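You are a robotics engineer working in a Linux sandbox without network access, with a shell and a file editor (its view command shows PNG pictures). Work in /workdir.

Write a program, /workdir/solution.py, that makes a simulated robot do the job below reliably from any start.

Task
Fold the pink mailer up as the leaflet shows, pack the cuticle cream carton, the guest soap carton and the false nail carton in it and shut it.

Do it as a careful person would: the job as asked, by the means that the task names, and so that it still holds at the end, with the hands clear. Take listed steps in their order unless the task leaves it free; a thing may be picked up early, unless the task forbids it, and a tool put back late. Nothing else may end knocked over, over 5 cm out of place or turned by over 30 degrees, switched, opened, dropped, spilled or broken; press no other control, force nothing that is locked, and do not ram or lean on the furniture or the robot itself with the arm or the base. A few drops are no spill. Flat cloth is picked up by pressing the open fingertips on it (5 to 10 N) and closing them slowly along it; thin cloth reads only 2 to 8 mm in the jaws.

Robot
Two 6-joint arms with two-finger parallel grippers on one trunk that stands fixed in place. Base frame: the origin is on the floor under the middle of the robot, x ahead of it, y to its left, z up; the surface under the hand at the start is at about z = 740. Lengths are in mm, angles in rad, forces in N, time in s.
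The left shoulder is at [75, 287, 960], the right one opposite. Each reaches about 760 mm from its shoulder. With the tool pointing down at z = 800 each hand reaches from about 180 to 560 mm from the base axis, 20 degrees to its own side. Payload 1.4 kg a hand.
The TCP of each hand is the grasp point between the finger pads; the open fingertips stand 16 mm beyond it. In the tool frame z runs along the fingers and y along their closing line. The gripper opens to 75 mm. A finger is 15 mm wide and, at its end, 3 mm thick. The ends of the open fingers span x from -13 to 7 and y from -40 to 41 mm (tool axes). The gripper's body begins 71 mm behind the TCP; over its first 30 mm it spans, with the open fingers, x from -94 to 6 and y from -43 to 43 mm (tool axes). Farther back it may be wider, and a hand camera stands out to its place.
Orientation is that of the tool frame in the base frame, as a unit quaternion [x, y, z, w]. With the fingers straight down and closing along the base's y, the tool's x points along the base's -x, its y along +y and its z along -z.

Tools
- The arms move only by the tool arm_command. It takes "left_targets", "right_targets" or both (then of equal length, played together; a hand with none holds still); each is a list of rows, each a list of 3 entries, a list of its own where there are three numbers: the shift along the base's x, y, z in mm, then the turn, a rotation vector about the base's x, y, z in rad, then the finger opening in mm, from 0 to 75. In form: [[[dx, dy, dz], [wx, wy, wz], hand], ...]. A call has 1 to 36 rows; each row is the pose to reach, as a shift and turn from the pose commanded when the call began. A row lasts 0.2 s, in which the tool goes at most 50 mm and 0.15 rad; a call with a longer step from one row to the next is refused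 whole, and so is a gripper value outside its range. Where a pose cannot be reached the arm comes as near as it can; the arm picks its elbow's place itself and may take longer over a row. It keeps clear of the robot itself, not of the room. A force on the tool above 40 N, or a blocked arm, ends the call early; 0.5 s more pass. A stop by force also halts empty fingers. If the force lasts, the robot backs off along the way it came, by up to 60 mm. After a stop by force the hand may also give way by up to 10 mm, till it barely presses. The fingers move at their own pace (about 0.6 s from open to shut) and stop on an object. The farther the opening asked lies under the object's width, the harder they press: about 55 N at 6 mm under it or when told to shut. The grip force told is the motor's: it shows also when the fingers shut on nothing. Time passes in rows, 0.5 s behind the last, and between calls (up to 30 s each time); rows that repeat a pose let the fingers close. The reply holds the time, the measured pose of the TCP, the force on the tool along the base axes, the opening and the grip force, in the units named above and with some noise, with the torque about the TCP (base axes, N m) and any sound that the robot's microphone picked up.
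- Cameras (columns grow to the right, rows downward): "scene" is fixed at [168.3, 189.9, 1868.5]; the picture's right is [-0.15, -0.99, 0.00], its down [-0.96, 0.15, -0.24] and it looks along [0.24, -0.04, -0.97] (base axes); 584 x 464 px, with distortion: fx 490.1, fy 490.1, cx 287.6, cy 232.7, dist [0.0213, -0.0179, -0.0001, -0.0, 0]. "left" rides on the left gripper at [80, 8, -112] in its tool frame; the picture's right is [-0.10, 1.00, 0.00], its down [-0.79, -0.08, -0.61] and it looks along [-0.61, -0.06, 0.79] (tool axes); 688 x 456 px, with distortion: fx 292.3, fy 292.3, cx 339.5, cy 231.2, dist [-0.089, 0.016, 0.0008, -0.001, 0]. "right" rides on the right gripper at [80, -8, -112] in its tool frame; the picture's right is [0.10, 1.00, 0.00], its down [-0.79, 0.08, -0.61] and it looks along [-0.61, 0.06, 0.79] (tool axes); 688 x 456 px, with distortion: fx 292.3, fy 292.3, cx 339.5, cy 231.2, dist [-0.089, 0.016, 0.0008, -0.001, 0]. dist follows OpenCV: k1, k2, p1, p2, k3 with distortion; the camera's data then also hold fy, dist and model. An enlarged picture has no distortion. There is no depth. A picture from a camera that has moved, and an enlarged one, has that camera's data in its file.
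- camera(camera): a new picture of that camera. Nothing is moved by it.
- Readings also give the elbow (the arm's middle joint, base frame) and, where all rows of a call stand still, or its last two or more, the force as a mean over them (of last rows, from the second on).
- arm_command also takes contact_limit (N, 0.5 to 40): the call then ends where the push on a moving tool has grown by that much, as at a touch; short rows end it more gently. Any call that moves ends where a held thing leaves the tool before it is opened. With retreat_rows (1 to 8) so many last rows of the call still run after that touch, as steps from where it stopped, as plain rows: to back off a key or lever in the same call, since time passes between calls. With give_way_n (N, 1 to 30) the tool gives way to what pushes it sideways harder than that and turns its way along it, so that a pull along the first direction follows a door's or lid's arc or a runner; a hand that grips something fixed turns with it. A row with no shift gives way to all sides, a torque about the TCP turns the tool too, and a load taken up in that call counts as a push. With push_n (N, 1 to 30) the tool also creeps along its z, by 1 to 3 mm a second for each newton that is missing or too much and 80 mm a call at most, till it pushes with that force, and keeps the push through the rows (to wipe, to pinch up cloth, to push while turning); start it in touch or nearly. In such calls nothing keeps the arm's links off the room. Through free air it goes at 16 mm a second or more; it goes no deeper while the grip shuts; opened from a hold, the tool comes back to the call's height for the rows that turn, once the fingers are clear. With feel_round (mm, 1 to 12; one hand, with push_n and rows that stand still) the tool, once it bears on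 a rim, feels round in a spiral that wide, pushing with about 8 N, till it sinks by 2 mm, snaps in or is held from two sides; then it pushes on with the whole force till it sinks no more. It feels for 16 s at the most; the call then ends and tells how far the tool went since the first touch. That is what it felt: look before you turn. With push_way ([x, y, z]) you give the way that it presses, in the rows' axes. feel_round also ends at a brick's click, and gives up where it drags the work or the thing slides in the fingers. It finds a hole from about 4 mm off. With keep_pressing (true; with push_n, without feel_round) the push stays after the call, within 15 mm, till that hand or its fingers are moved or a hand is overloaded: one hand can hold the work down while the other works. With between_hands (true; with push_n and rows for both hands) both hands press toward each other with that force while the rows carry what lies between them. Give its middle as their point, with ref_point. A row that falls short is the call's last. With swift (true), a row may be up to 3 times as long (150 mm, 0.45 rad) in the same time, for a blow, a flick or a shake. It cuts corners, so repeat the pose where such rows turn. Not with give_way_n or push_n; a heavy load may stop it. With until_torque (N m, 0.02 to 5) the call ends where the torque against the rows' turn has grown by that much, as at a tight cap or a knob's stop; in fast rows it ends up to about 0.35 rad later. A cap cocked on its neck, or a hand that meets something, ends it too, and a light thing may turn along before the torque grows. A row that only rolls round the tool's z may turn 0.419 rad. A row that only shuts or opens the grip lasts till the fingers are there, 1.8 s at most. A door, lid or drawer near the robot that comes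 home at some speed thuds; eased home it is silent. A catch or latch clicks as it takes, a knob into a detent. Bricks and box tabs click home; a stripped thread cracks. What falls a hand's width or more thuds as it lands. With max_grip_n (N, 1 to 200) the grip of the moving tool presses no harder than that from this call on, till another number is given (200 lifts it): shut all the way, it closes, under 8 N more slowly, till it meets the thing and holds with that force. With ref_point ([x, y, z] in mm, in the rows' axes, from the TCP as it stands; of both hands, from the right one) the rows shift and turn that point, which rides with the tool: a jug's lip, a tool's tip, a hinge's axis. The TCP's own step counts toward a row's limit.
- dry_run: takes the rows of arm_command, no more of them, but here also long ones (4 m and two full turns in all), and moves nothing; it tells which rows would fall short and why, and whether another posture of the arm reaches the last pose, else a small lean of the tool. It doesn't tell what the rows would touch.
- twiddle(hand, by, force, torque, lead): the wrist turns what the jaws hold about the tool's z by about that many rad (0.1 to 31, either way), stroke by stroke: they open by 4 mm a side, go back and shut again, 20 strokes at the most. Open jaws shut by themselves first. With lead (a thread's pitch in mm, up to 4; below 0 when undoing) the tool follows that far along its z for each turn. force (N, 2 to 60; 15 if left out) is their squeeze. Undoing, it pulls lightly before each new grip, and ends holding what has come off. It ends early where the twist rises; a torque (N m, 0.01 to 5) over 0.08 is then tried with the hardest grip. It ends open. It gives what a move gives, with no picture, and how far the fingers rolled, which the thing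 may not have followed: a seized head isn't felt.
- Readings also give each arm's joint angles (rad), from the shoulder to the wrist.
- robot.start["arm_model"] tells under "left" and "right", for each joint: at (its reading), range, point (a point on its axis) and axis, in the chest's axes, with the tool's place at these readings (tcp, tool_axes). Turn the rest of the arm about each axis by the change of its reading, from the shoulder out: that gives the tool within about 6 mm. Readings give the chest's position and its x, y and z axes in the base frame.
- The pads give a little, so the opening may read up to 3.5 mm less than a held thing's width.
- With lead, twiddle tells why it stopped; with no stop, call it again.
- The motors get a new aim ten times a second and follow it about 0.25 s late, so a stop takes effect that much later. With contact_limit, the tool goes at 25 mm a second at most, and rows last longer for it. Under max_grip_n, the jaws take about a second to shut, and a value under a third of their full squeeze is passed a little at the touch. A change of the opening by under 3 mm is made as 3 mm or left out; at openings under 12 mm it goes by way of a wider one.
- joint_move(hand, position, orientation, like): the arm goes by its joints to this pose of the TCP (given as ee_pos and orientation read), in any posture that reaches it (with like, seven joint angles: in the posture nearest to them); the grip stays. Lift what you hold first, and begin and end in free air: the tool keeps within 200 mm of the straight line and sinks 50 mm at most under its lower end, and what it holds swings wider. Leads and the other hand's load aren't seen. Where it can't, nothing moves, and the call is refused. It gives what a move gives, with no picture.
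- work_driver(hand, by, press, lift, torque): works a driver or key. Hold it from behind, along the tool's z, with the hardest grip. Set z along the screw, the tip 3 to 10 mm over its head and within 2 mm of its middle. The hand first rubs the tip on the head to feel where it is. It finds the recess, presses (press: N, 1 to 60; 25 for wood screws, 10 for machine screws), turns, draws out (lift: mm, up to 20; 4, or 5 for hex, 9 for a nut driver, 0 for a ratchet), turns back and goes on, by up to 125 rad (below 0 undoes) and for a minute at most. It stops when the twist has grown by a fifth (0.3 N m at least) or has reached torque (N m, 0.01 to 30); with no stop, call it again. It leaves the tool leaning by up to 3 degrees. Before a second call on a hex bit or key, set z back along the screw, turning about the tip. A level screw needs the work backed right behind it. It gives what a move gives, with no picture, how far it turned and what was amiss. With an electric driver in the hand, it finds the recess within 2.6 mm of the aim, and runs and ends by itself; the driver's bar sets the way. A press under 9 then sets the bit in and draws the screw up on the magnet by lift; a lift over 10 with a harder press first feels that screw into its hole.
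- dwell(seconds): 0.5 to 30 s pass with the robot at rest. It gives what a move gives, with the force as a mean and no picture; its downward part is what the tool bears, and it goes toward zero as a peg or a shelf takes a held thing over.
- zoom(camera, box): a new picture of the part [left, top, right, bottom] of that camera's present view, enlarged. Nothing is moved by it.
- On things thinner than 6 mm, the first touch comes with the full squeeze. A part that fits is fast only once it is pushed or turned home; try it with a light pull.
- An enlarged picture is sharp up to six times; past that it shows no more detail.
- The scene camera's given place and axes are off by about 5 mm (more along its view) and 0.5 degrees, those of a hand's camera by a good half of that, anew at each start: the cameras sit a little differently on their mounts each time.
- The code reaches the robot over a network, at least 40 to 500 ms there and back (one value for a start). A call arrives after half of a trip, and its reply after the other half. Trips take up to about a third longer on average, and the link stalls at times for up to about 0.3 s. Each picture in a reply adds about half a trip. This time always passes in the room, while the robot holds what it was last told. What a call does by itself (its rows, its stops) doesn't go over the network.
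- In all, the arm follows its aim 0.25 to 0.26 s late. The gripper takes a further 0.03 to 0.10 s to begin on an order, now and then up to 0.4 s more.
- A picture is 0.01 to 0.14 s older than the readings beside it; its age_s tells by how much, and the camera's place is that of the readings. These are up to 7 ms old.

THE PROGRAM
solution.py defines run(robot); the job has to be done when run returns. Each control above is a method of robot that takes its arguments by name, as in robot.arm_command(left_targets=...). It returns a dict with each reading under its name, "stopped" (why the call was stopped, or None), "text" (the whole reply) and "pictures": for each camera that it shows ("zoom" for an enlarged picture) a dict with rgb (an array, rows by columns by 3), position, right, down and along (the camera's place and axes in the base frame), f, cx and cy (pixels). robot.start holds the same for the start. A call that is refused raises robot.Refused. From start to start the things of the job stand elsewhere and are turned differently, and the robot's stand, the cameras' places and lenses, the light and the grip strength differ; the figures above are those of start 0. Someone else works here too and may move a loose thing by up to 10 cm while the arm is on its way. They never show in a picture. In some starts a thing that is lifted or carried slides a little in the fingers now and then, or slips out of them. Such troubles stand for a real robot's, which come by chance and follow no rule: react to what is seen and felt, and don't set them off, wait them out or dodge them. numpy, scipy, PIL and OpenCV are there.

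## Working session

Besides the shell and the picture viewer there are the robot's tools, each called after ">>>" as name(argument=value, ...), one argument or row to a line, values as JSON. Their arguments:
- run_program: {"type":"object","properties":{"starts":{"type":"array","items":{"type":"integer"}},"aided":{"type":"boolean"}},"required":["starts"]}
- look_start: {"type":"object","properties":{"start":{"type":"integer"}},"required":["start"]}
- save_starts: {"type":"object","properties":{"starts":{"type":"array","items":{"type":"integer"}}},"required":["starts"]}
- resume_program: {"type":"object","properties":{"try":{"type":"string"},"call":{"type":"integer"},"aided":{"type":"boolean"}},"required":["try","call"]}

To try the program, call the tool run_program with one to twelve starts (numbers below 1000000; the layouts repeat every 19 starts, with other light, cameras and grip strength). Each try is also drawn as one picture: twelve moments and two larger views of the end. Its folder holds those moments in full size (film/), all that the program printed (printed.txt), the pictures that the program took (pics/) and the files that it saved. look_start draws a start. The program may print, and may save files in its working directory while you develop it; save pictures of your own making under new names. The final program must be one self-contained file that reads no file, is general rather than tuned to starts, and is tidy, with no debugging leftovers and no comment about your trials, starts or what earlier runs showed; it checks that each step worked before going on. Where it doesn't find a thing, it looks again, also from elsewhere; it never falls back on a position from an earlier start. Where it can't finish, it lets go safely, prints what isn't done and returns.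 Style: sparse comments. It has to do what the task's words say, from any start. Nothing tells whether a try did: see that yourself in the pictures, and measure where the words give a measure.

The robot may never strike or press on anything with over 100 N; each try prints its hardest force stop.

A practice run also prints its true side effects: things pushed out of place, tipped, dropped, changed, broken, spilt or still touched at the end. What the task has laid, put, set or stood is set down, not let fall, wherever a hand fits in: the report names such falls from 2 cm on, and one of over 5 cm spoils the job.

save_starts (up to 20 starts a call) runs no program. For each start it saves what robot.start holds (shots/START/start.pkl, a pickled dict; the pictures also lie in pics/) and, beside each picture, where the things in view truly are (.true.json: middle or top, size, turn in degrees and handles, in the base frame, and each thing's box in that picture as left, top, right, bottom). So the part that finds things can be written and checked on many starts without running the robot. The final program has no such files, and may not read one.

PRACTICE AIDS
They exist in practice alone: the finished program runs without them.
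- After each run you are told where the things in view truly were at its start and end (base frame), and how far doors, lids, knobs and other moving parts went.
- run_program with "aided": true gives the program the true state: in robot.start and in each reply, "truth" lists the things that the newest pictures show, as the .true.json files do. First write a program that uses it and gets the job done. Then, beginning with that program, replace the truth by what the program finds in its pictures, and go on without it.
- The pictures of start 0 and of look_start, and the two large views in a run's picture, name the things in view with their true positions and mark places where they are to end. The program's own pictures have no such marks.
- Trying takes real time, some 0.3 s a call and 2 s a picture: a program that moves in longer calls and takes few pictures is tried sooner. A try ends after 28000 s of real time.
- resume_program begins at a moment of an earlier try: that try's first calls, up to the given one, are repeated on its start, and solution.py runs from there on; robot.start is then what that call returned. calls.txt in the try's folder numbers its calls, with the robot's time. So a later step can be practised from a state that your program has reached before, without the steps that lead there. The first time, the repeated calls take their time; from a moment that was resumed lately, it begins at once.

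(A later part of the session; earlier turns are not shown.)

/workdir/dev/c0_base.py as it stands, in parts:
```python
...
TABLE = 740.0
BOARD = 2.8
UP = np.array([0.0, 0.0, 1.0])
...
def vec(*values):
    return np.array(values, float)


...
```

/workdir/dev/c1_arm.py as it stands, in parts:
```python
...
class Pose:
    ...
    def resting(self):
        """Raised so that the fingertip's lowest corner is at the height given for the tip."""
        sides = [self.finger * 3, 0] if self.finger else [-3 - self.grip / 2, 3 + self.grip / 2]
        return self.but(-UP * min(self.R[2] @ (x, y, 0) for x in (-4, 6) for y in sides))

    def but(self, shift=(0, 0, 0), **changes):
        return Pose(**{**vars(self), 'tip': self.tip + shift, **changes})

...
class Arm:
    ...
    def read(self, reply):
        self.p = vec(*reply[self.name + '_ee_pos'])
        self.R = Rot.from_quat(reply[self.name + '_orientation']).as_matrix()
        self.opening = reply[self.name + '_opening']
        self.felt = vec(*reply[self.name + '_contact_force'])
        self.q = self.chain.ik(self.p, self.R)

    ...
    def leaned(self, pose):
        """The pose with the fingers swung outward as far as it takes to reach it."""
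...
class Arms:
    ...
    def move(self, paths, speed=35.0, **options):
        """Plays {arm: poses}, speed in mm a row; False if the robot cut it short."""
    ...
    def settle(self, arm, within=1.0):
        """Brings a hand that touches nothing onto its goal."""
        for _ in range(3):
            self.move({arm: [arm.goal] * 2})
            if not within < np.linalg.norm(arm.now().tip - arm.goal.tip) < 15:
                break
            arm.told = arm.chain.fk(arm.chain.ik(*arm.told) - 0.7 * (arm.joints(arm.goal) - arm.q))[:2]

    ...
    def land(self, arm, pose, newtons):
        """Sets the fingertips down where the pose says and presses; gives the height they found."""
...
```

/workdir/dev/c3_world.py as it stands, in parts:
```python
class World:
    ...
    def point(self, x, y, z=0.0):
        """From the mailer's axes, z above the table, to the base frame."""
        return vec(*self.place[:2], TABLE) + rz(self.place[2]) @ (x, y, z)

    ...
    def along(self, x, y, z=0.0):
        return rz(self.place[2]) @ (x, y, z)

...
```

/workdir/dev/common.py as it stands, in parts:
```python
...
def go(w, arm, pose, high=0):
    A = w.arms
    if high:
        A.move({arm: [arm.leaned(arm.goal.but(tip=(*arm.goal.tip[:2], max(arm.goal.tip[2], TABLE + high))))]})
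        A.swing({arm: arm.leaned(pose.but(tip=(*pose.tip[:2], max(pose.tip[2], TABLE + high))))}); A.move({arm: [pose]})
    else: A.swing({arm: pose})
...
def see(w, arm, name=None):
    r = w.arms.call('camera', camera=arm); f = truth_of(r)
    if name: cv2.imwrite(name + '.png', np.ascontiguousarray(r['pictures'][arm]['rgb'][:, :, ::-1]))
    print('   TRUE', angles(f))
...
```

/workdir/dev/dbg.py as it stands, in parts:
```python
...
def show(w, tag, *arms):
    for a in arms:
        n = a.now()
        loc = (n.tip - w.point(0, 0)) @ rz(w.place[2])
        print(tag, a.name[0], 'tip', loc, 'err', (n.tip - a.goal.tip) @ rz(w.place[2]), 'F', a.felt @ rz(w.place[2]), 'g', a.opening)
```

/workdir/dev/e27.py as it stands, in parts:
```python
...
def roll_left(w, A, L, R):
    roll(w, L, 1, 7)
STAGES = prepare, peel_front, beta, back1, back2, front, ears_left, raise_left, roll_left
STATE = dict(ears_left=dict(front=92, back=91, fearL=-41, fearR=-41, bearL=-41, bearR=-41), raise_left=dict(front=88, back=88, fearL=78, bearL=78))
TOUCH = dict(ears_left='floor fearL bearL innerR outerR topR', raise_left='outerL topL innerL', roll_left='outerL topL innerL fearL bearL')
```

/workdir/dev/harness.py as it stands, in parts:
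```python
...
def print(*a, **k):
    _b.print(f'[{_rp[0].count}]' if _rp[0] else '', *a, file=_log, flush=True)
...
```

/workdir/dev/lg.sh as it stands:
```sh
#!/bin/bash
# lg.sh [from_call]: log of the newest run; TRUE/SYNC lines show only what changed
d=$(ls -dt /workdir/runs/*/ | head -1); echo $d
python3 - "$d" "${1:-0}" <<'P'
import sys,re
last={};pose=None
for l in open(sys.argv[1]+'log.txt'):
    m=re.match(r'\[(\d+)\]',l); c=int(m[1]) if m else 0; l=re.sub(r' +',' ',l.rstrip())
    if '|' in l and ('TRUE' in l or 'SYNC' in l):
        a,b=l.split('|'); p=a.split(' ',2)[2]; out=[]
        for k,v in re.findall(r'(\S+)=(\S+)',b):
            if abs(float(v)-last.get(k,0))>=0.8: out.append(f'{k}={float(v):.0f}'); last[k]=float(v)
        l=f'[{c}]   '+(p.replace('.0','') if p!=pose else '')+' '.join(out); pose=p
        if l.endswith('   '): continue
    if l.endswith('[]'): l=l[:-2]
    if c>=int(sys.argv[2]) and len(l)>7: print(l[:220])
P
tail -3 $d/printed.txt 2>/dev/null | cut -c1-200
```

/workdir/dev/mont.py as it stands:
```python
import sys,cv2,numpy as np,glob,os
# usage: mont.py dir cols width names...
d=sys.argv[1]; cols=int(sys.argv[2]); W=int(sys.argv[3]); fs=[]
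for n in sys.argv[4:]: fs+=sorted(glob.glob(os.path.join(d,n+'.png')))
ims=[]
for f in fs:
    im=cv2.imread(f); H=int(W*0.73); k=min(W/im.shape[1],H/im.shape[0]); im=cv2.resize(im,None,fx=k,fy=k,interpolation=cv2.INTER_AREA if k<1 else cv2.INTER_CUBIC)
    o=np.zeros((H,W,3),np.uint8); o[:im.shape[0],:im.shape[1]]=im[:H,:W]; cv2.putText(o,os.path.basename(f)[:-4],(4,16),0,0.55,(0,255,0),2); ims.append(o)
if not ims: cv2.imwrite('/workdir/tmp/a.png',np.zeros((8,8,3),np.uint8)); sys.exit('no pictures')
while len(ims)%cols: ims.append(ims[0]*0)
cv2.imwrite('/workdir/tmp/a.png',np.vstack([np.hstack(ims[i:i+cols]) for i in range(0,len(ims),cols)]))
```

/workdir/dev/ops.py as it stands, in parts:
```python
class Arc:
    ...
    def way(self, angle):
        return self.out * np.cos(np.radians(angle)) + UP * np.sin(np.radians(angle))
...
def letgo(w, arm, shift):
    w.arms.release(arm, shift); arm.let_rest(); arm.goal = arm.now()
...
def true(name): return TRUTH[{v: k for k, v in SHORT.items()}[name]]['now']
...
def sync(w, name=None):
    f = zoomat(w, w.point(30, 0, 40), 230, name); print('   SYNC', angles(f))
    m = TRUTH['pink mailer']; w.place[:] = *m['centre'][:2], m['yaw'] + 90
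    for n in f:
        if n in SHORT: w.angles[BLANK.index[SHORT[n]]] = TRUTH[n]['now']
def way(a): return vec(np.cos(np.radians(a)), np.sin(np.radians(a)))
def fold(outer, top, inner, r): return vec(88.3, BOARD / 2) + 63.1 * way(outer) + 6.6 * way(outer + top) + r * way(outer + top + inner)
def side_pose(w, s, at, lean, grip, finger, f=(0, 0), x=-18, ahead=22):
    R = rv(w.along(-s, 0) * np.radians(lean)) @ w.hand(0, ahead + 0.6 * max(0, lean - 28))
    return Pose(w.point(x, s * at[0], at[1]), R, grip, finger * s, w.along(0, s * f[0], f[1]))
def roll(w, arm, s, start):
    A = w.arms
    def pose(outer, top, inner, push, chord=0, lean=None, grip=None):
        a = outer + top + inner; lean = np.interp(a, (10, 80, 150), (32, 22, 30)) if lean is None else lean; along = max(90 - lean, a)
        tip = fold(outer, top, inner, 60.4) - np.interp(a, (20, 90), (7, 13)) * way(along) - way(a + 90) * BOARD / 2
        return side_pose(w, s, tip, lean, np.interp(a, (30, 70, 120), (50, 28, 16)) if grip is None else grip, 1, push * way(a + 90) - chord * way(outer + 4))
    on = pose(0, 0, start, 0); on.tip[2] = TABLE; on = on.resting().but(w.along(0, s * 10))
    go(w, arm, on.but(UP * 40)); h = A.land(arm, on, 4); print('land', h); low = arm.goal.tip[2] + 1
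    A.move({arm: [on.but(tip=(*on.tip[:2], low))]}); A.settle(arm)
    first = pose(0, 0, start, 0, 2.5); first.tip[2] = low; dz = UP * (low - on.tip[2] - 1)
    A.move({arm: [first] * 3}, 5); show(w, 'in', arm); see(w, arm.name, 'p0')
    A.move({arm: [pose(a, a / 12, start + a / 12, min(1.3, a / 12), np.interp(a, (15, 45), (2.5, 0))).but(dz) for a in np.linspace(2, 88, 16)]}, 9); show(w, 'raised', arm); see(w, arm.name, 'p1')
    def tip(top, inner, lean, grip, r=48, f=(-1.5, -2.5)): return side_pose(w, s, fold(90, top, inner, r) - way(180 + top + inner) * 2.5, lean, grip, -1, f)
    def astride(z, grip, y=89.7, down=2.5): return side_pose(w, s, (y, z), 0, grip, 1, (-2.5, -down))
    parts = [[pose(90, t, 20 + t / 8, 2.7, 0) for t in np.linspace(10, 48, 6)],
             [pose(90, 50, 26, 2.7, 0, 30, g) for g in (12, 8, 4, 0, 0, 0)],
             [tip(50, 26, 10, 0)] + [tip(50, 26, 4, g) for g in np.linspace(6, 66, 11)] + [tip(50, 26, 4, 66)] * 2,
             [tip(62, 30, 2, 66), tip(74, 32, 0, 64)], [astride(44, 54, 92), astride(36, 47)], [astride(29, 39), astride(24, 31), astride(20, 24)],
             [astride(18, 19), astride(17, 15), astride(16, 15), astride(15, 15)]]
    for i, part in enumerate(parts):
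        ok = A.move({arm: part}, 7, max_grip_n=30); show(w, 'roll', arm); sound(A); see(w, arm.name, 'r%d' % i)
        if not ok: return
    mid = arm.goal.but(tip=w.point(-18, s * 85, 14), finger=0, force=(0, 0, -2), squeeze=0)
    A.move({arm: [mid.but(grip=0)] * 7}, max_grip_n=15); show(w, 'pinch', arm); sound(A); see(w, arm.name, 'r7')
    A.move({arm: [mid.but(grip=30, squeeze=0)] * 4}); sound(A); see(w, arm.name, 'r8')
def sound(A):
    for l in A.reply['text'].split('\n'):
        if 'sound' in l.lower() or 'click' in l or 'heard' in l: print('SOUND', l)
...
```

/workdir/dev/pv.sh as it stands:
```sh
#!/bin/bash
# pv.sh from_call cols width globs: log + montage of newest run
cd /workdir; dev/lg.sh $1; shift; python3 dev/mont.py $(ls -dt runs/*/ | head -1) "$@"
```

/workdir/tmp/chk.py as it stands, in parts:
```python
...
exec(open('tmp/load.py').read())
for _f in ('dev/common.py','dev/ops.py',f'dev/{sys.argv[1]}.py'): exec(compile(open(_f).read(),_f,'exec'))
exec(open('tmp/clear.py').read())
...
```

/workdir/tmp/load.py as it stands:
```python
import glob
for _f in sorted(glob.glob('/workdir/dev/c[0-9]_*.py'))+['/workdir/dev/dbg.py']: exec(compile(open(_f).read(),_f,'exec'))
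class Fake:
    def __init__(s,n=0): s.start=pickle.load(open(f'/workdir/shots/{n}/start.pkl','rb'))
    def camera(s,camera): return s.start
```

View /workdir/tmp/a.png

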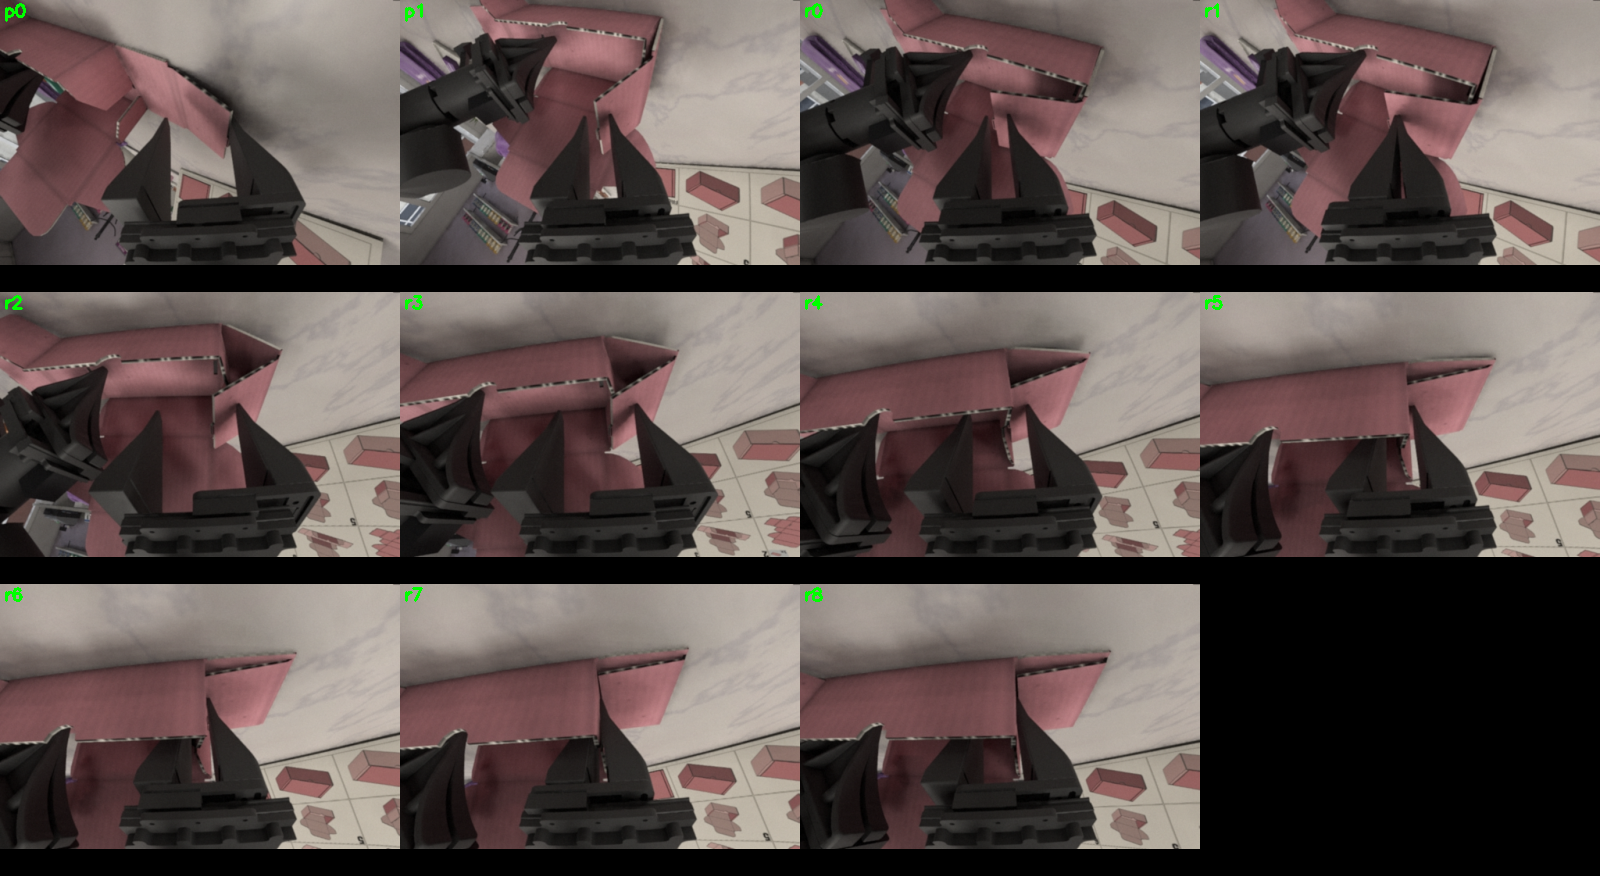

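```bash
cd /workdir && python3 - <<'E'
s=open('dev/ops.py').read()
a=s.index("def roll(w, arm, s, start):"); b=s.index("def sound(A):")
s=s[:a]+'''def raise_side(w, arm, s, start):
    A = w.arms
    def pose(outer, top, inner, push, chord=0):
        a = outer + top + inner; lean = np.interp(a, (10, 80, 150), (32, 22, 30)); along = max(90 - lean, a)
        tip = fold(outer, top, inner, 60.4) - np.interp(a, (20, 90), (7, 13)) * way(along) - way(a + 90) * BOARD / 2
        return side_pose(w, s, tip, lean, np.interp(a, (30, 70, 120), (50, 28, 16)), 1, push * way(a + 90) - chord * way(outer + 4))
    on = pose(0, 0, start, 0); on.tip[2] = TABLE; on = on.resting().but(w.along(0, s * 10))
    go(w, arm, on.but(UP * 40)); h = A.land(arm, on, 4); print('land', h); low = arm.goal.tip[2] + 1
    A.move({arm: [on.but(tip=(*on.tip[:2], low))]}); A.settle(arm)
    first = pose(0, 0, start, 0, 2.5); first.tip[2] = low; dz = UP * (low - on.tip[2] - 1)
    A.move({arm: [first] * 3}, 5); show(w, 'in', arm)
    A.move({arm: [pose(a, a / 12, start + a / 12, min(1.3, a / 12), np.interp(a, (15, 45), (2.5, 0))).but(dz) for a in np.linspace(2, 88, 16)]}, 9); show(w, 'raised', arm); see(w, arm.name, 'p1')
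    A.move({arm: [pose(90, t, 20 + t / 6, 2.7) for t in np.linspace(10, 60, 7)]}, 7); show(w, 'over', arm); see(w, arm.name, 'p2')
    A.move({arm: [pose(*(vec(90, 60, 30, 2.7) + k * vec(-52, -38, -18, -2.7))) for k in np.linspace(0, 1, 10)]}, 12)
    letgo(w, arm, w.along(0, s * 25, 20)); see(w, arm.name, 'p3')
def roll(w, arm, s, start):
    A = w.arms
    def pose(outer, top, inner, lean, f, r=28, gap=1.5, grip=None):
        p = fold(outer, top, inner, r) - way(outer + top + inner + 90) * BOARD / 2
        grip = grip or (88.3 + BOARD / 2 + gap - p[0]) / np.cos(np.radians(lean))
        return side_pose(w, s, p, lean, grip, -1, f)
    o, t, i = start
    first = pose(o, t, i, 55, (0, 0), grip=45)
    go(w, arm, arm.leaned(first.but(w.along(0, s * 30, 30)))); A.move({arm: [first.but(w.along(0, s * 12))]}); A.settle(arm); see(w, arm.name, 'r0')
    parts = [[pose(a, t + 8 * k, i + 5 * k, 55, k * 2.4 * way(a + 105), grip=45) for a, k in zip(np.linspace(o, 88, 8), np.clip(np.arange(8) / 3, 0, 1))],
             [pose(90, 45, 23, 43, (-2.5, -3.5)), pose(90, 58, 27, 30, (-2.5, -4))],
             [pose(90, 72, 28, 22, (-2.5, -4)), pose(90, 88, 30, 12, (-2.5, -4))],
             [pose(90, 92, 45, 5, (-3, -3.5), 30), pose(90, 92, 60, 0, (-4, -3), 34)],
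             [pose(90, 92, 70, 0, (-5, -2), 38), pose(90, 92, 80, 0, (-6, -2), 42)],
             [pose(90, 90, 90, 0, (-6, -2), 46, grip=10)] * 3]
    for k, part in enumerate(parts):
        ok = A.move({arm: part}, 6, max_grip_n=30); show(w, 'roll', arm); sound(A); see(w, arm.name, 'r%d' % (k + 1))
        if not ok: return
    mid = arm.goal.but(tip=w.point(-18, s * 85, 18), finger=0, force=(0, 0, -2), squeeze=0)
    A.move({arm: [mid.but(grip=0)] * 7}, max_grip_n=15); show(w, 'pinch', arm); sound(A); see(w, arm.name, 'r7')
    A.move({arm: [mid.but(grip=30, squeeze=0)] * 4}); sound(A); see(w, arm.name, 'r8')
'''+s[b:]
open('dev/ops.py','w').write(s)
s=open('dev/e27.py').read()
s=s.replace("    roll(w, L, 1, 7)\n","    raise_side(w, L, 1, 9); sync(w)\ndef lock_left(w, A, L, R):\n    print(true('outerL'), true('topL'), true('innerL')); roll(w, L, 1, (true('outerL'), true('topL'), true('innerL')))\n").replace("raise_left, roll_left\n","raise_left, roll_left, lock_left\n").replace("roll_left='outerL","lock_left='outerL topL innerL fearL bearL', roll_left='outerL")
open('dev/e27.py','w').write(s)
E
python3 tmp/chk.py e27 '(362,263,-17)' raise_left; dev/mk.sh e27 062 roll_left
```

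```text
== raise_left
land 0
  near: l/finger/fearL 0 at [-20 149   6]; l/finger/bearL 4 at [-20 149   6]
== roll_left
land 0
  near: 
== lock_left
40 18 20
  near: 
062_start0 317
```

>>> resume_program(
  try="062_start0",
  call=317,
  aided=true,
)

```text
start 0: the program ran to its end; ended at 543 s after 35 calls; force stops 1, the hardest at 46 N; side effects: gift is still touched; gift left inner is still touched; picture: runs/063_start0/film.png
truly, at the start (base frame, mm): pink mailer middle [381.0, 204.0, 741.0], turned -89.0 degrees; cuticle cream carton middle [433.0, -132.0, 753.0], turned 134.0 degrees; pink mailer top [385.0, 204.0, 743.0], turned -89.0 degrees; guest soap carton middle [389.0, -173.0, 752.0], turned 134.0 degrees; false nail carton middle [344.0, -216.0, 752.0], turned 134.0 degrees; gift tray middle [389.0, -173.0, 746.0], turned 134.0 degrees; pink mailer right front ear middle [301.0, 95.0, 741.0], turned to -0.0 degrees (shut 90.0, open 0.0); pink mailer right inner wall middle [384.0, 15.0, 741.0], turned to -0.0 degrees (shut 90.0, open 0.0); pink mailer front wall middle [299.0, 202.0, 741.0], turned to 0.0 degrees (shut 90.0, open 0.0); pink mailer right outer wall middle [383.0, 84.0, 741.0], turned to -0.0 degrees (shut 90.0, open 0.0); pink mailer right wall top middle [383.0, 49.0, 741.0], turned to -0.0 degrees (shut 90.0, open 0.0); pink mailer right back ear middle [464.0, 97.0, 741.0], turned to 0.0 degrees (shut 90.0, open 0.0); pink mailer left front ear middle [298.0, 310.0, 741.0], turned to -0.0 degrees (shut 90.0, open 0.0); pink mailer back wall middle [464.0, 205.0, 741.0], turned to -0.0 degrees (shut 90.0, open 0.0); pink mailer left outer wall middle [379.0, 324.0, 741.0], turned to -0.0 degrees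 (shut 90.0, open 0.0); pink mailer left wall top middle [379.0, 358.0, 741.0], turned to -0.0 degrees (shut 90.0, open 0.0)
truly, at the end (base frame, mm): pink mailer middle [362.0, 262.0, 741.0], turned -107.0 degrees; cuticle cream carton middle [433.0, -132.0, 753.0], turned 134.0 degrees; pink mailer top [366.0, 260.0, 743.0], turned -107.0 degrees; guest soap carton middle [389.0, -173.0, 752.0], turned 134.0 degrees; false nail carton middle [344.0, -216.0, 752.0], turned 134.0 degrees; pink mailer left inner wall middle [375.0, 307.0, 797.0], turned to -31.3 degrees (shut 90.0, open 0.0); pink mailer left wall top middle [385.0, 338.0, 802.0], turned to 122.1 degrees (shut 90.0, open 0.0); pink mailer right outer wall middle [327.0, 147.0, 742.0], turned to 0.0 degrees (shut 90.0, open 0.0); pink mailer left front ear middle [334.0, 337.0, 772.0], turned to 159.0 degrees (shut 90.0, open 0.0); pink mailer left outer wall middle [387.0, 344.0, 773.0], turned to 94.8 degrees (shut 90.0, open 0.0); pink mailer right front ear middle [264.0, 185.0, 769.0], turned to -41.3 degrees (shut 90.0, open 0.0); pink mailer front wall middle [307.0, 278.0, 772.0], turned to 80.4 degrees (shut 90.0, open 0.0); pink mailer left back ear middle [427.0, 308.0, 772.0], turned to 159.2 degrees (shut 90.0, open 0.0); pink mailer right back ear middle [400.0, 144.0, 769.0], turned to -42.0 degrees (shut 90.0, open 0.0); pink mailer back wall middle [416.0, 245.0, 773.0], turned to 80.5 degrees (shut 90.0, open 0.0); pink mailer right wall top middle [317.0, 113.0, 742.0], turned to -0.2 degrees (shut 90.0, open 0.0)
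truly, parts that move: pink mailer right front ear turns from 90 (shut) to 0 (open) degrees: -0 at the start, -41.3 to -0 on the way, -41.3 at the end; pink mailer right inner wall turns from 90 (shut) to 0 (open) degrees: -0 at the start, -0 to 0.3 on the way, 0.2 at the end; pink mailer front wall turns from 90 (shut) to 0 (open) degrees: 0 at the start, 0 to 94.9 on the way, 80.4 at the end; pink mailer right outer wall turns from 90 (shut) to 0 (open) degrees: -0 at the start, -0 to -0 on the way, 0 at the end; pink mailer right wall top turns from 90 (shut) to 0 (open) degrees: -0 at the start, -0.3 to -0 on the way, -0.2 at the end; pink mailer right back ear turns from 90 (shut) to 0 (open) degrees: 0 at the start, -42.6 to 0 on the way, -42 at the end; pink mailer left front ear turns from 90 (shut) to 0 (open) degrees: -0 at the start, -40.5 to 159.4 on the way, 159 at the end; pink mailer back wall turns from 90 (shut) to 0 (open) degrees: -0 at the start, -0 to 95.2 on the way, 80.5 at the end
```

```bash
cd /workdir && dev/pv.sh 317 4 400 'p?' 'r?'
```

```text
/workdir/runs/063_start0/
[317] == roll_left
[328] land 1.8751574037537466
[333] in l tip [-18.3 207. 7.1] err [-0.3 -7.1 0.5] F [ 1.9 5.9 -1.6] g 51.3
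[334] raised l tip [-17.2 69.7 117.3] err [ 0.8 -4. -0.2] F [ 2.1 4.1 -0.8] g 18.6
[335]   [361, 262, 741] yaw -17 tilt 0 back=81 front=82 fearL=89 innerL=21 wingL=1 outerL=87 topL=8 bearR=-43 fearR=-40
[336] over l tip [-17.2 33. 69.3] err [ 0.8 -2.2 0.1] F [-0.2 -0.7 2.5] g 14.8
[337]   bearL=90 fearL=90 innerL=30 outerL=90 topL=63
[340]   innerL=13 topL=29 wingR=1
[342] == lock_left
[342] 90.3 28.7 12.8
[346]   front=81 bearL=108 fearL=108 innerL=-31 outerL=93 topL=40
[347] roll l tip [-14.9 52.4 118.3] err [ 3.1 -13. 30.3] F [-6.3 2.8 17.7] g 46.4
[348]   [362, 262, 741] yaw -17 tilt 0 fearL=144 innerL=-80 outerL=97 topL=88
[349] roll l tip [-16.1 30. 96. ] err [ 1.9 -24.9 24.2] F [-6.4 5.2 26.2] g 46.7
[350]   bearL=149 fearL=148 innerL=-86 topL=123
[351] CUT stopped in row 4 (left hand): the force on the tool passed its limit at 46 N (the readings are from after the stop); the commanded pose is now the measured one 
[351] roll l tip [-14.1 26.8 80.5] err [-0.5 -0.6 -0.5] F [-2.1 -0.5 4.4] g 46.4
[352]   bearL=159 fearL=159 innerL=-32 outerL=95 topL=122
```

View /workdir/tmp/a.png

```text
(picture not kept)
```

```bash
cd /workdir && sed -i "s/print(true('outerL'), true('topL'), true('innerL')); roll(w, L, 1, (true('outerL'), true('topL'), true('innerL')))/roll(w, L, 1, (42, 29, 13))/" dev/e27.py && dev/mk.sh e27 063 lock_left
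```

```text
063_start0 342
```

>>> resume_program(
  try="063_start0",
  call=342,
  aided=true,
)

```text
start 0: the program ran to its end; ended at 560 s after 23 calls; force stops 0; side effects: gift is still touched; gift left inner is still touched; picture: runs/064_start0/film.png
truly, at the start (base frame, mm): pink mailer middle [381.0, 204.0, 741.0], turned -89.0 degrees; cuticle cream carton middle [433.0, -132.0, 753.0], turned 134.0 degrees; pink mailer top [385.0, 204.0, 743.0], turned -89.0 degrees; guest soap carton middle [389.0, -173.0, 752.0], turned 134.0 degrees; false nail carton middle [344.0, -216.0, 752.0], turned 134.0 degrees; gift tray middle [389.0, -173.0, 746.0], turned 134.0 degrees; pink mailer right front ear middle [301.0, 95.0, 741.0], turned to -0.0 degrees (shut 90.0, open 0.0); pink mailer right inner wall middle [384.0, 15.0, 741.0], turned to -0.0 degrees (shut 90.0, open 0.0); pink mailer front wall middle [299.0, 202.0, 741.0], turned to 0.0 degrees (shut 90.0, open 0.0); pink mailer right outer wall middle [383.0, 84.0, 741.0], turned to -0.0 degrees (shut 90.0, open 0.0); pink mailer right wall top middle [383.0, 49.0, 741.0], turned to -0.0 degrees (shut 90.0, open 0.0); pink mailer right back ear middle [464.0, 97.0, 741.0], turned to 0.0 degrees (shut 90.0, open 0.0); pink mailer left front ear middle [298.0, 310.0, 741.0], turned to -0.0 degrees (shut 90.0, open 0.0); pink mailer back wall middle [464.0, 205.0, 741.0], turned to -0.0 degrees (shut 90.0, open 0.0); pink mailer left outer wall middle [379.0, 324.0, 741.0], turned to -0.0 degrees (shut 90.0, open 0.0); pink mailer left wall top middle [379.0, 358.0, 741.0], turned to -0.0 degrees (shut 90.0, open 0.0)
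truly, at the end (base frame, mm): pink mailer middle [361.0, 262.0, 741.0], turned -107.0 degrees; cuticle cream carton middle [433.0, -132.0, 753.0], turned 134.0 degrees; pink mailer top [365.0, 261.0, 743.0], turned -107.0 degrees; guest soap carton middle [389.0, -173.0, 752.0], turned 134.0 degrees; false nail carton middle [344.0, -216.0, 752.0], turned 134.0 degrees; pink mailer left front ear middle [354.0, 353.0, 775.0], turned to 89.3 degrees (shut 90.0, open 0.0); pink mailer left outer wall middle [387.0, 347.0, 773.0], turned to 89.2 degrees (shut 90.0, open 0.0); pink mailer left inner wall middle [383.0, 334.0, 778.0], turned to 103.7 degrees (shut 90.0, open 0.0); pink mailer left wall top middle [386.0, 344.0, 806.0], turned to 62.9 degrees (shut 90.0, open 0.0); pink mailer left back ear middle [418.0, 334.0, 775.0], turned to 89.3 degrees (shut 90.0, open 0.0); pink mailer right outer wall middle [326.0, 147.0, 742.0], turned to 0.0 degrees (shut 90.0, open 0.0); pink mailer right front ear middle [264.0, 185.0, 769.0], turned to -40.5 degrees (shut 90.0, open 0.0); pink mailer front wall middle [307.0, 278.0, 772.0], turned to 81.1 degrees (shut 90.0, open 0.0); pink mailer right back ear middle [400.0, 144.0, 769.0], turned to -42.5 degrees (shut 90.0, open 0.0); pink mailer back wall middle [415.0, 246.0, 773.0], turned to 81.1 degrees (shut 90.0, open 0.0); pink mailer right wall top middle [316.0, 114.0, 742.0], turned to -0.2 degrees (shut 90.0, open 0.0)
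truly, parts that move: pink mailer right front ear turns from 90 (shut) to 0 (open) degrees: -0 at the start, -40.5 to -0 on the way, -40.5 at the end; pink mailer right inner wall turns from 90 (shut) to 0 (open) degrees: -0 at the start, -0 to 0.2 on the way, 0.2 at the end; pink mailer front wall turns from 90 (shut) to 0 (open) degrees: 0 at the start, 0 to 83.2 on the way, 81.1 at the end; pink mailer right outer wall turns from 90 (shut) to 0 (open) degrees: -0 at the start, -0 to -0 on the way, 0 at the end; pink mailer right wall top turns from 90 (shut) to 0 (open) degrees: -0 at the start, -0.3 to -0 on the way, -0.2 at the end; pink mailer right back ear turns from 90 (shut) to 0 (open) degrees: 0 at the start, -42.6 to 0 on the way, -42.5 at the end; pink mailer left front ear turns from 90 (shut) to 0 (open) degrees: -0 at the start, -0 to 90 on the way, 89.3 at the end; pink mailer back wall turns from 90 (shut) to 0 (open) degrees: -0 at the start, -0 to 84.5 on the way, 81.1 at the end
```

```bash
cd /workdir && dev/pv.sh 342 3 460 'r?'
```

```text
/workdir/runs/064_start0/
[342] == lock_left
[348]   [361, 262, 741] yaw -17 tilt 0 back=81 front=82 bearL=76 fearL=76 innerL=13 outerL=43 topL=29 bearR=-43 fearR=-40
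[349] roll l tip [-18.9 65. 91.3] err [-0.9 -0.2 3.5] F [-0.7 4.4 -0.9] g 44.8
[350]   bearL=90 fearL=90 innerL=15 outerL=90 topL=37
[351] roll l tip [-16.9 53.1 74.6] err [ 1.1 -1.8 2.7] F [1.3 2.6 1.2] g 41.8
[352]   innerL=24 topL=60
[353] roll l tip [-17.7 54. 56.6] err [ 0.3 -2.3 3.8] F [2.5 3.3 2.5] g 36.1
[354]   innerL=47 topL=70
[355] roll l tip [-17. 62.2 38.4] err [ 1. -2.3 3.5] F [1.4 3.8 3.2] g 25.5
[356]   innerL=82
[357] roll l tip [-16.1 71.7 26.8] err [ 1.9 -2.8 3.9] F [-1.2 2.9 5.3] g 16.0
[358]   innerL=102 topL=69
[359] CUT stopped in row 3 (left hand): the held thing left the tool; the commanded pose is now the measured one 
[360] roll l tip [-15.1 77.8 20.3] err [ 2.9 -2.5 1.8] F [-1.4 4.7 6.6] g 10.3
[361]   innerL=111 topL=68
[362] pinch l tip [-15.9 83.9 18.6] err [ 2.1 -1.1 0.6] F [-3.1 -1.1 5.4] g 8.7
[365]   innerL=104 outerL=89 topL=63
```

View /workdir/tmp/a.png

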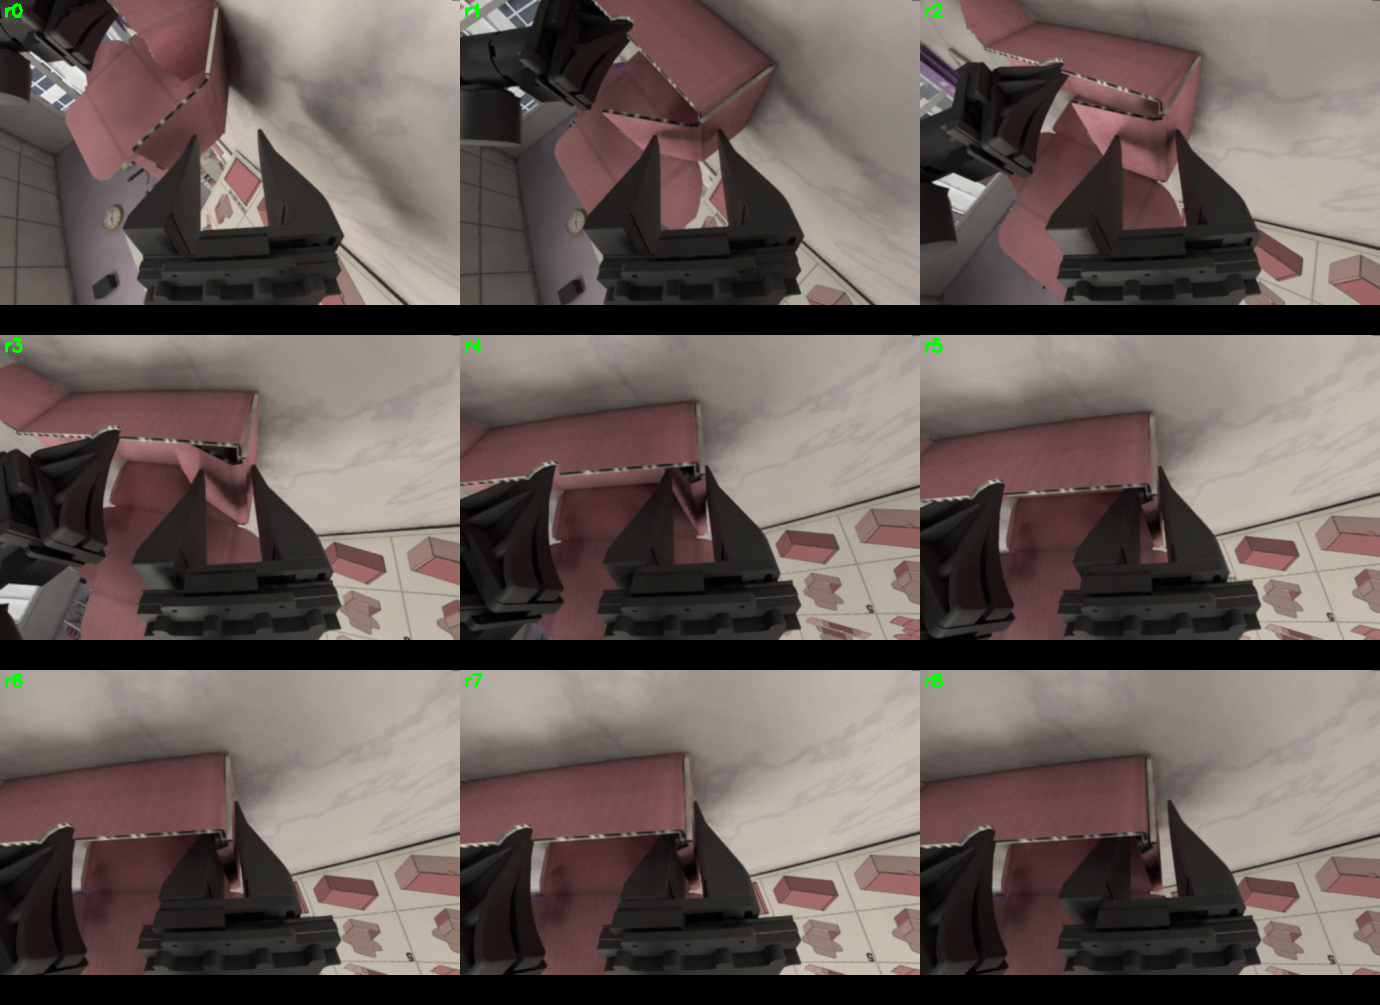

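```bash
cd /workdir && python3 - <<'E'
s=open('dev/ops.py').read()
a=s.index("             [pose(90, 92, 70, 0, (-5, -2), 38)"); b=s.index("def sound(A):")
s=s[:a]+'''             [pose(90, 92, 70, 0, (-5, -2), 34), pose(90, 92, 80, 0, (-6, -2), 34)]]
    for k, part in enumerate(parts):
        ok = A.move({arm: part}, 6, max_grip_n=30); show(w, 'roll', arm); sound(A)
        if not ok: return
    see(w, arm.name, 'r5')
def seat(w, arm, s):
    A = w.arms
    mid = arm.goal.but(tip=w.point(-18, s * 85, 29), finger=0, force=(0, 0, -2), squeeze=0)
    A.move({arm: [mid.but(grip=0)] * 7}, max_grip_n=12); show(w, 'pinch', arm); sound(A); see(w, arm.name, 'r6')
    for k in (1, 2, 3):
        A.move({arm: [mid.but(-UP * 4 * k, grip=0, force=(0, 0, -10))]}, 2); show(w, 'slid', arm); sound(A); see(w, arm.name, 'r7%d' % k)
    A.move({arm: [arm.goal.but(grip=50, force=(0, 0, 0))] * 5}); sound(A); see(w, arm.name, 'r8')
    A.move({arm: [arm.goal.but(UP * 70)]}); see(w, arm.name, 'r9'); sync(w, 'r99')
'''+s[b:]
open('dev/ops.py','w').write(s)
s=open('dev/e27.py').read()
s=s.replace("STAGES =","def seat_left(w, A, L, R):\n    seat(w, L, 1)\nSTAGES =").replace("roll_left, lock_left\n","roll_left, lock_left, seat_left\n")
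open('dev/e27.py','w').write(s)
E
dev/mk.sh e27 063 lock_left
```

```text
063_start0 342
```

>>> resume_program(
  try="063_start0",
  call=342,
  aided=true,
)

```text
start 0: the program ran to its end; ended at 565 s after 28 calls; force stops 0; side effects: none; picture: runs/065_start0/film.png
truly, at the start (base frame, mm): pink mailer middle [381.0, 204.0, 741.0], turned -89.0 degrees; cuticle cream carton middle [433.0, -132.0, 753.0], turned 134.0 degrees; pink mailer top [385.0, 204.0, 743.0], turned -89.0 degrees; guest soap carton middle [389.0, -173.0, 752.0], turned 134.0 degrees; false nail carton middle [344.0, -216.0, 752.0], turned 134.0 degrees; gift tray middle [389.0, -173.0, 746.0], turned 134.0 degrees; pink mailer right front ear middle [301.0, 95.0, 741.0], turned to -0.0 degrees (shut 90.0, open 0.0); pink mailer right inner wall middle [384.0, 15.0, 741.0], turned to -0.0 degrees (shut 90.0, open 0.0); pink mailer front wall middle [299.0, 202.0, 741.0], turned to 0.0 degrees (shut 90.0, open 0.0); pink mailer right outer wall middle [383.0, 84.0, 741.0], turned to -0.0 degrees (shut 90.0, open 0.0); pink mailer right wall top middle [383.0, 49.0, 741.0], turned to -0.0 degrees (shut 90.0, open 0.0); pink mailer right back ear middle [464.0, 97.0, 741.0], turned to 0.0 degrees (shut 90.0, open 0.0); pink mailer left front ear middle [298.0, 310.0, 741.0], turned to -0.0 degrees (shut 90.0, open 0.0); pink mailer back wall middle [464.0, 205.0, 741.0], turned to -0.0 degrees (shut 90.0, open 0.0); pink mailer left outer wall middle [379.0, 324.0, 741.0], turned to -0.0 degrees (shut 90.0, open 0.0); pink mailer left wall top middle [379.0, 358.0, 741.0], turned to -0.0 degrees (shut 90.0, open 0.0)
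truly, at the end (base frame, mm): pink mailer middle [371.0, 272.0, 741.0], turned -113.0 degrees; cuticle cream carton middle [433.0, -132.0, 753.0], turned 134.0 degrees; pink mailer top [374.0, 271.0, 743.0], turned -113.0 degrees; guest soap carton middle [389.0, -173.0, 752.0], turned 134.0 degrees; false nail carton middle [344.0, -216.0, 752.0], turned 134.0 degrees; pink mailer right outer wall middle [324.0, 162.0, 742.0], turned to 0.4 degrees (shut 90.0, open 0.0); pink mailer left inner wall middle [410.0, 364.0, 810.0], turned to 65.7 degrees (shut 90.0, open 0.0); pink mailer right front ear middle [268.0, 204.0, 770.0], turned to -34.9 degrees (shut 90.0, open 0.0); pink mailer left front ear middle [375.0, 367.0, 774.0], turned to 80.7 degrees (shut 90.0, open 0.0); pink mailer right back ear middle [393.0, 152.0, 771.0], turned to -40.9 degrees (shut 90.0, open 0.0); pink mailer right wall top middle [310.0, 130.0, 742.0], turned to -0.0 degrees (shut 90.0, open 0.0); pink mailer left wall top middle [421.0, 390.0, 794.0], turned to 38.7 degrees (shut 90.0, open 0.0); pink mailer front wall middle [320.0, 294.0, 772.0], turned to 83.1 degrees (shut 90.0, open 0.0); pink mailer left outer wall middle [413.0, 372.0, 766.0], turned to 50.9 degrees (shut 90.0, open 0.0); pink mailer left lid wing middle [462.0, 342.0, 854.0], turned to 1.4 degrees (shut 90.0, open 0.0); pink mailer back wall middle [419.0, 251.0, 773.0], turned to 87.5 degrees (shut 90.0, open 0.0)
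truly, parts that move: pink mailer right front ear turns from 90 (shut) to 0 (open) degrees: -0 at the start, -40.5 to -0 on the way, -34.9 at the end; pink mailer right inner wall turns from 90 (shut) to 0 (open) degrees: -0 at the start, -0 to 0.2 on the way, 0.2 at the end; pink mailer front wall turns from 90 (shut) to 0 (open) degrees: 0 at the start, 0 to 83.1 on the way, 83.1 at the end; pink mailer right outer wall turns from 90 (shut) to 0 (open) degrees: -0 at the start, -0 to 0.4 on the way, 0.4 at the end; pink mailer right wall top turns from 90 (shut) to 0 (open) degrees: -0 at the start, -0.2 to -0 on the way, -0 at the end; pink mailer right back ear turns from 90 (shut) to 0 (open) degrees: 0 at the start, -42.6 to 0 on the way, -40.9 at the end; pink mailer left front ear turns from 90 (shut) to 0 (open) degrees: -0 at the start, -0 to 90 on the way, 80.7 at the end; pink mailer back wall turns from 90 (shut) to 0 (open) degrees: -0 at the start, -0 to 87.5 on the way, 87.5 at the end
```

```bash
cd /workdir && dev/pv.sh 342 4 400 'r[5-9]*'
```

```text
/workdir/runs/065_start0/
[342] == lock_left
[348]   [361, 262, 741] yaw -17 tilt 0 back=81 front=82 bearL=76 fearL=76 innerL=13 outerL=43 topL=29 bearR=-43 fearR=-40
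[349] roll l tip [-18.9 64.9 90.5] err [-0.9 -0.3 2.7] F [-0.9 4.3 -1. ] g 44.8
[350] roll l tip [-17.1 53.5 73.9] err [ 0.9 -1.5 2. ] F [2.2 2.3 0.4] g 41.8
[351] roll l tip [-17.5 53.7 56. ] err [ 0.5 -2.6 3.1] F [1.9 2.6 3.5] g 36.1
[352] CUT stopped in row 4 (left hand): the held thing left the tool; the commanded pose is now the measured one 
[353] roll l tip [-16.6 62.2 35.6] err [ 1.4 -2.3 0.7] F [-1.4 3.5 5.5] g 25.1
[354] CUT stopped in row 2 (left hand): the held thing left the tool; the commanded pose is now the measured one 
[355] roll l tip [-16.1 72.1 30.6] err [ 1.9 -3.4 -0.2] F [2.2 4.8 2.9] g 14.8
[356]   bearL=90 fearL=90 innerL=103 outerL=90 topL=68
[356] == seat_left
[357] pinch l tip [-18. 84.7 29.3] err [ 0. -0.3 0.3] F [-2.8 -2.5 6.1] g 9.1
[358]   innerL=112
[359] slid l tip [-16.2 85. 24.7] err [ 1.8 0. -0.3] F [-1.5 -0. 12.8] g 9.1
[361] slid l tip [-15.8 84. 21.2] err [ 2.2 -1. 0.2] F [-1.4 1.2 12.9] g 9.1
[363] slid l tip [-15.6 84.1 17.7] err [ 2.4 -0.9 0.7] F [-1. 0.2 13.6] g 9.1
[366]   [362, 267, 741] yaw -18 tilt 0 bearL=89 fearL=89 innerL=95 outerL=88 topL=55
[368]   [371, 272, 741] yaw -23 tilt 0 back=88 front=83 fearL=81 innerL=66 wingL=1 outerL=51 topL=39 bearR=-41 fearR=-35
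```

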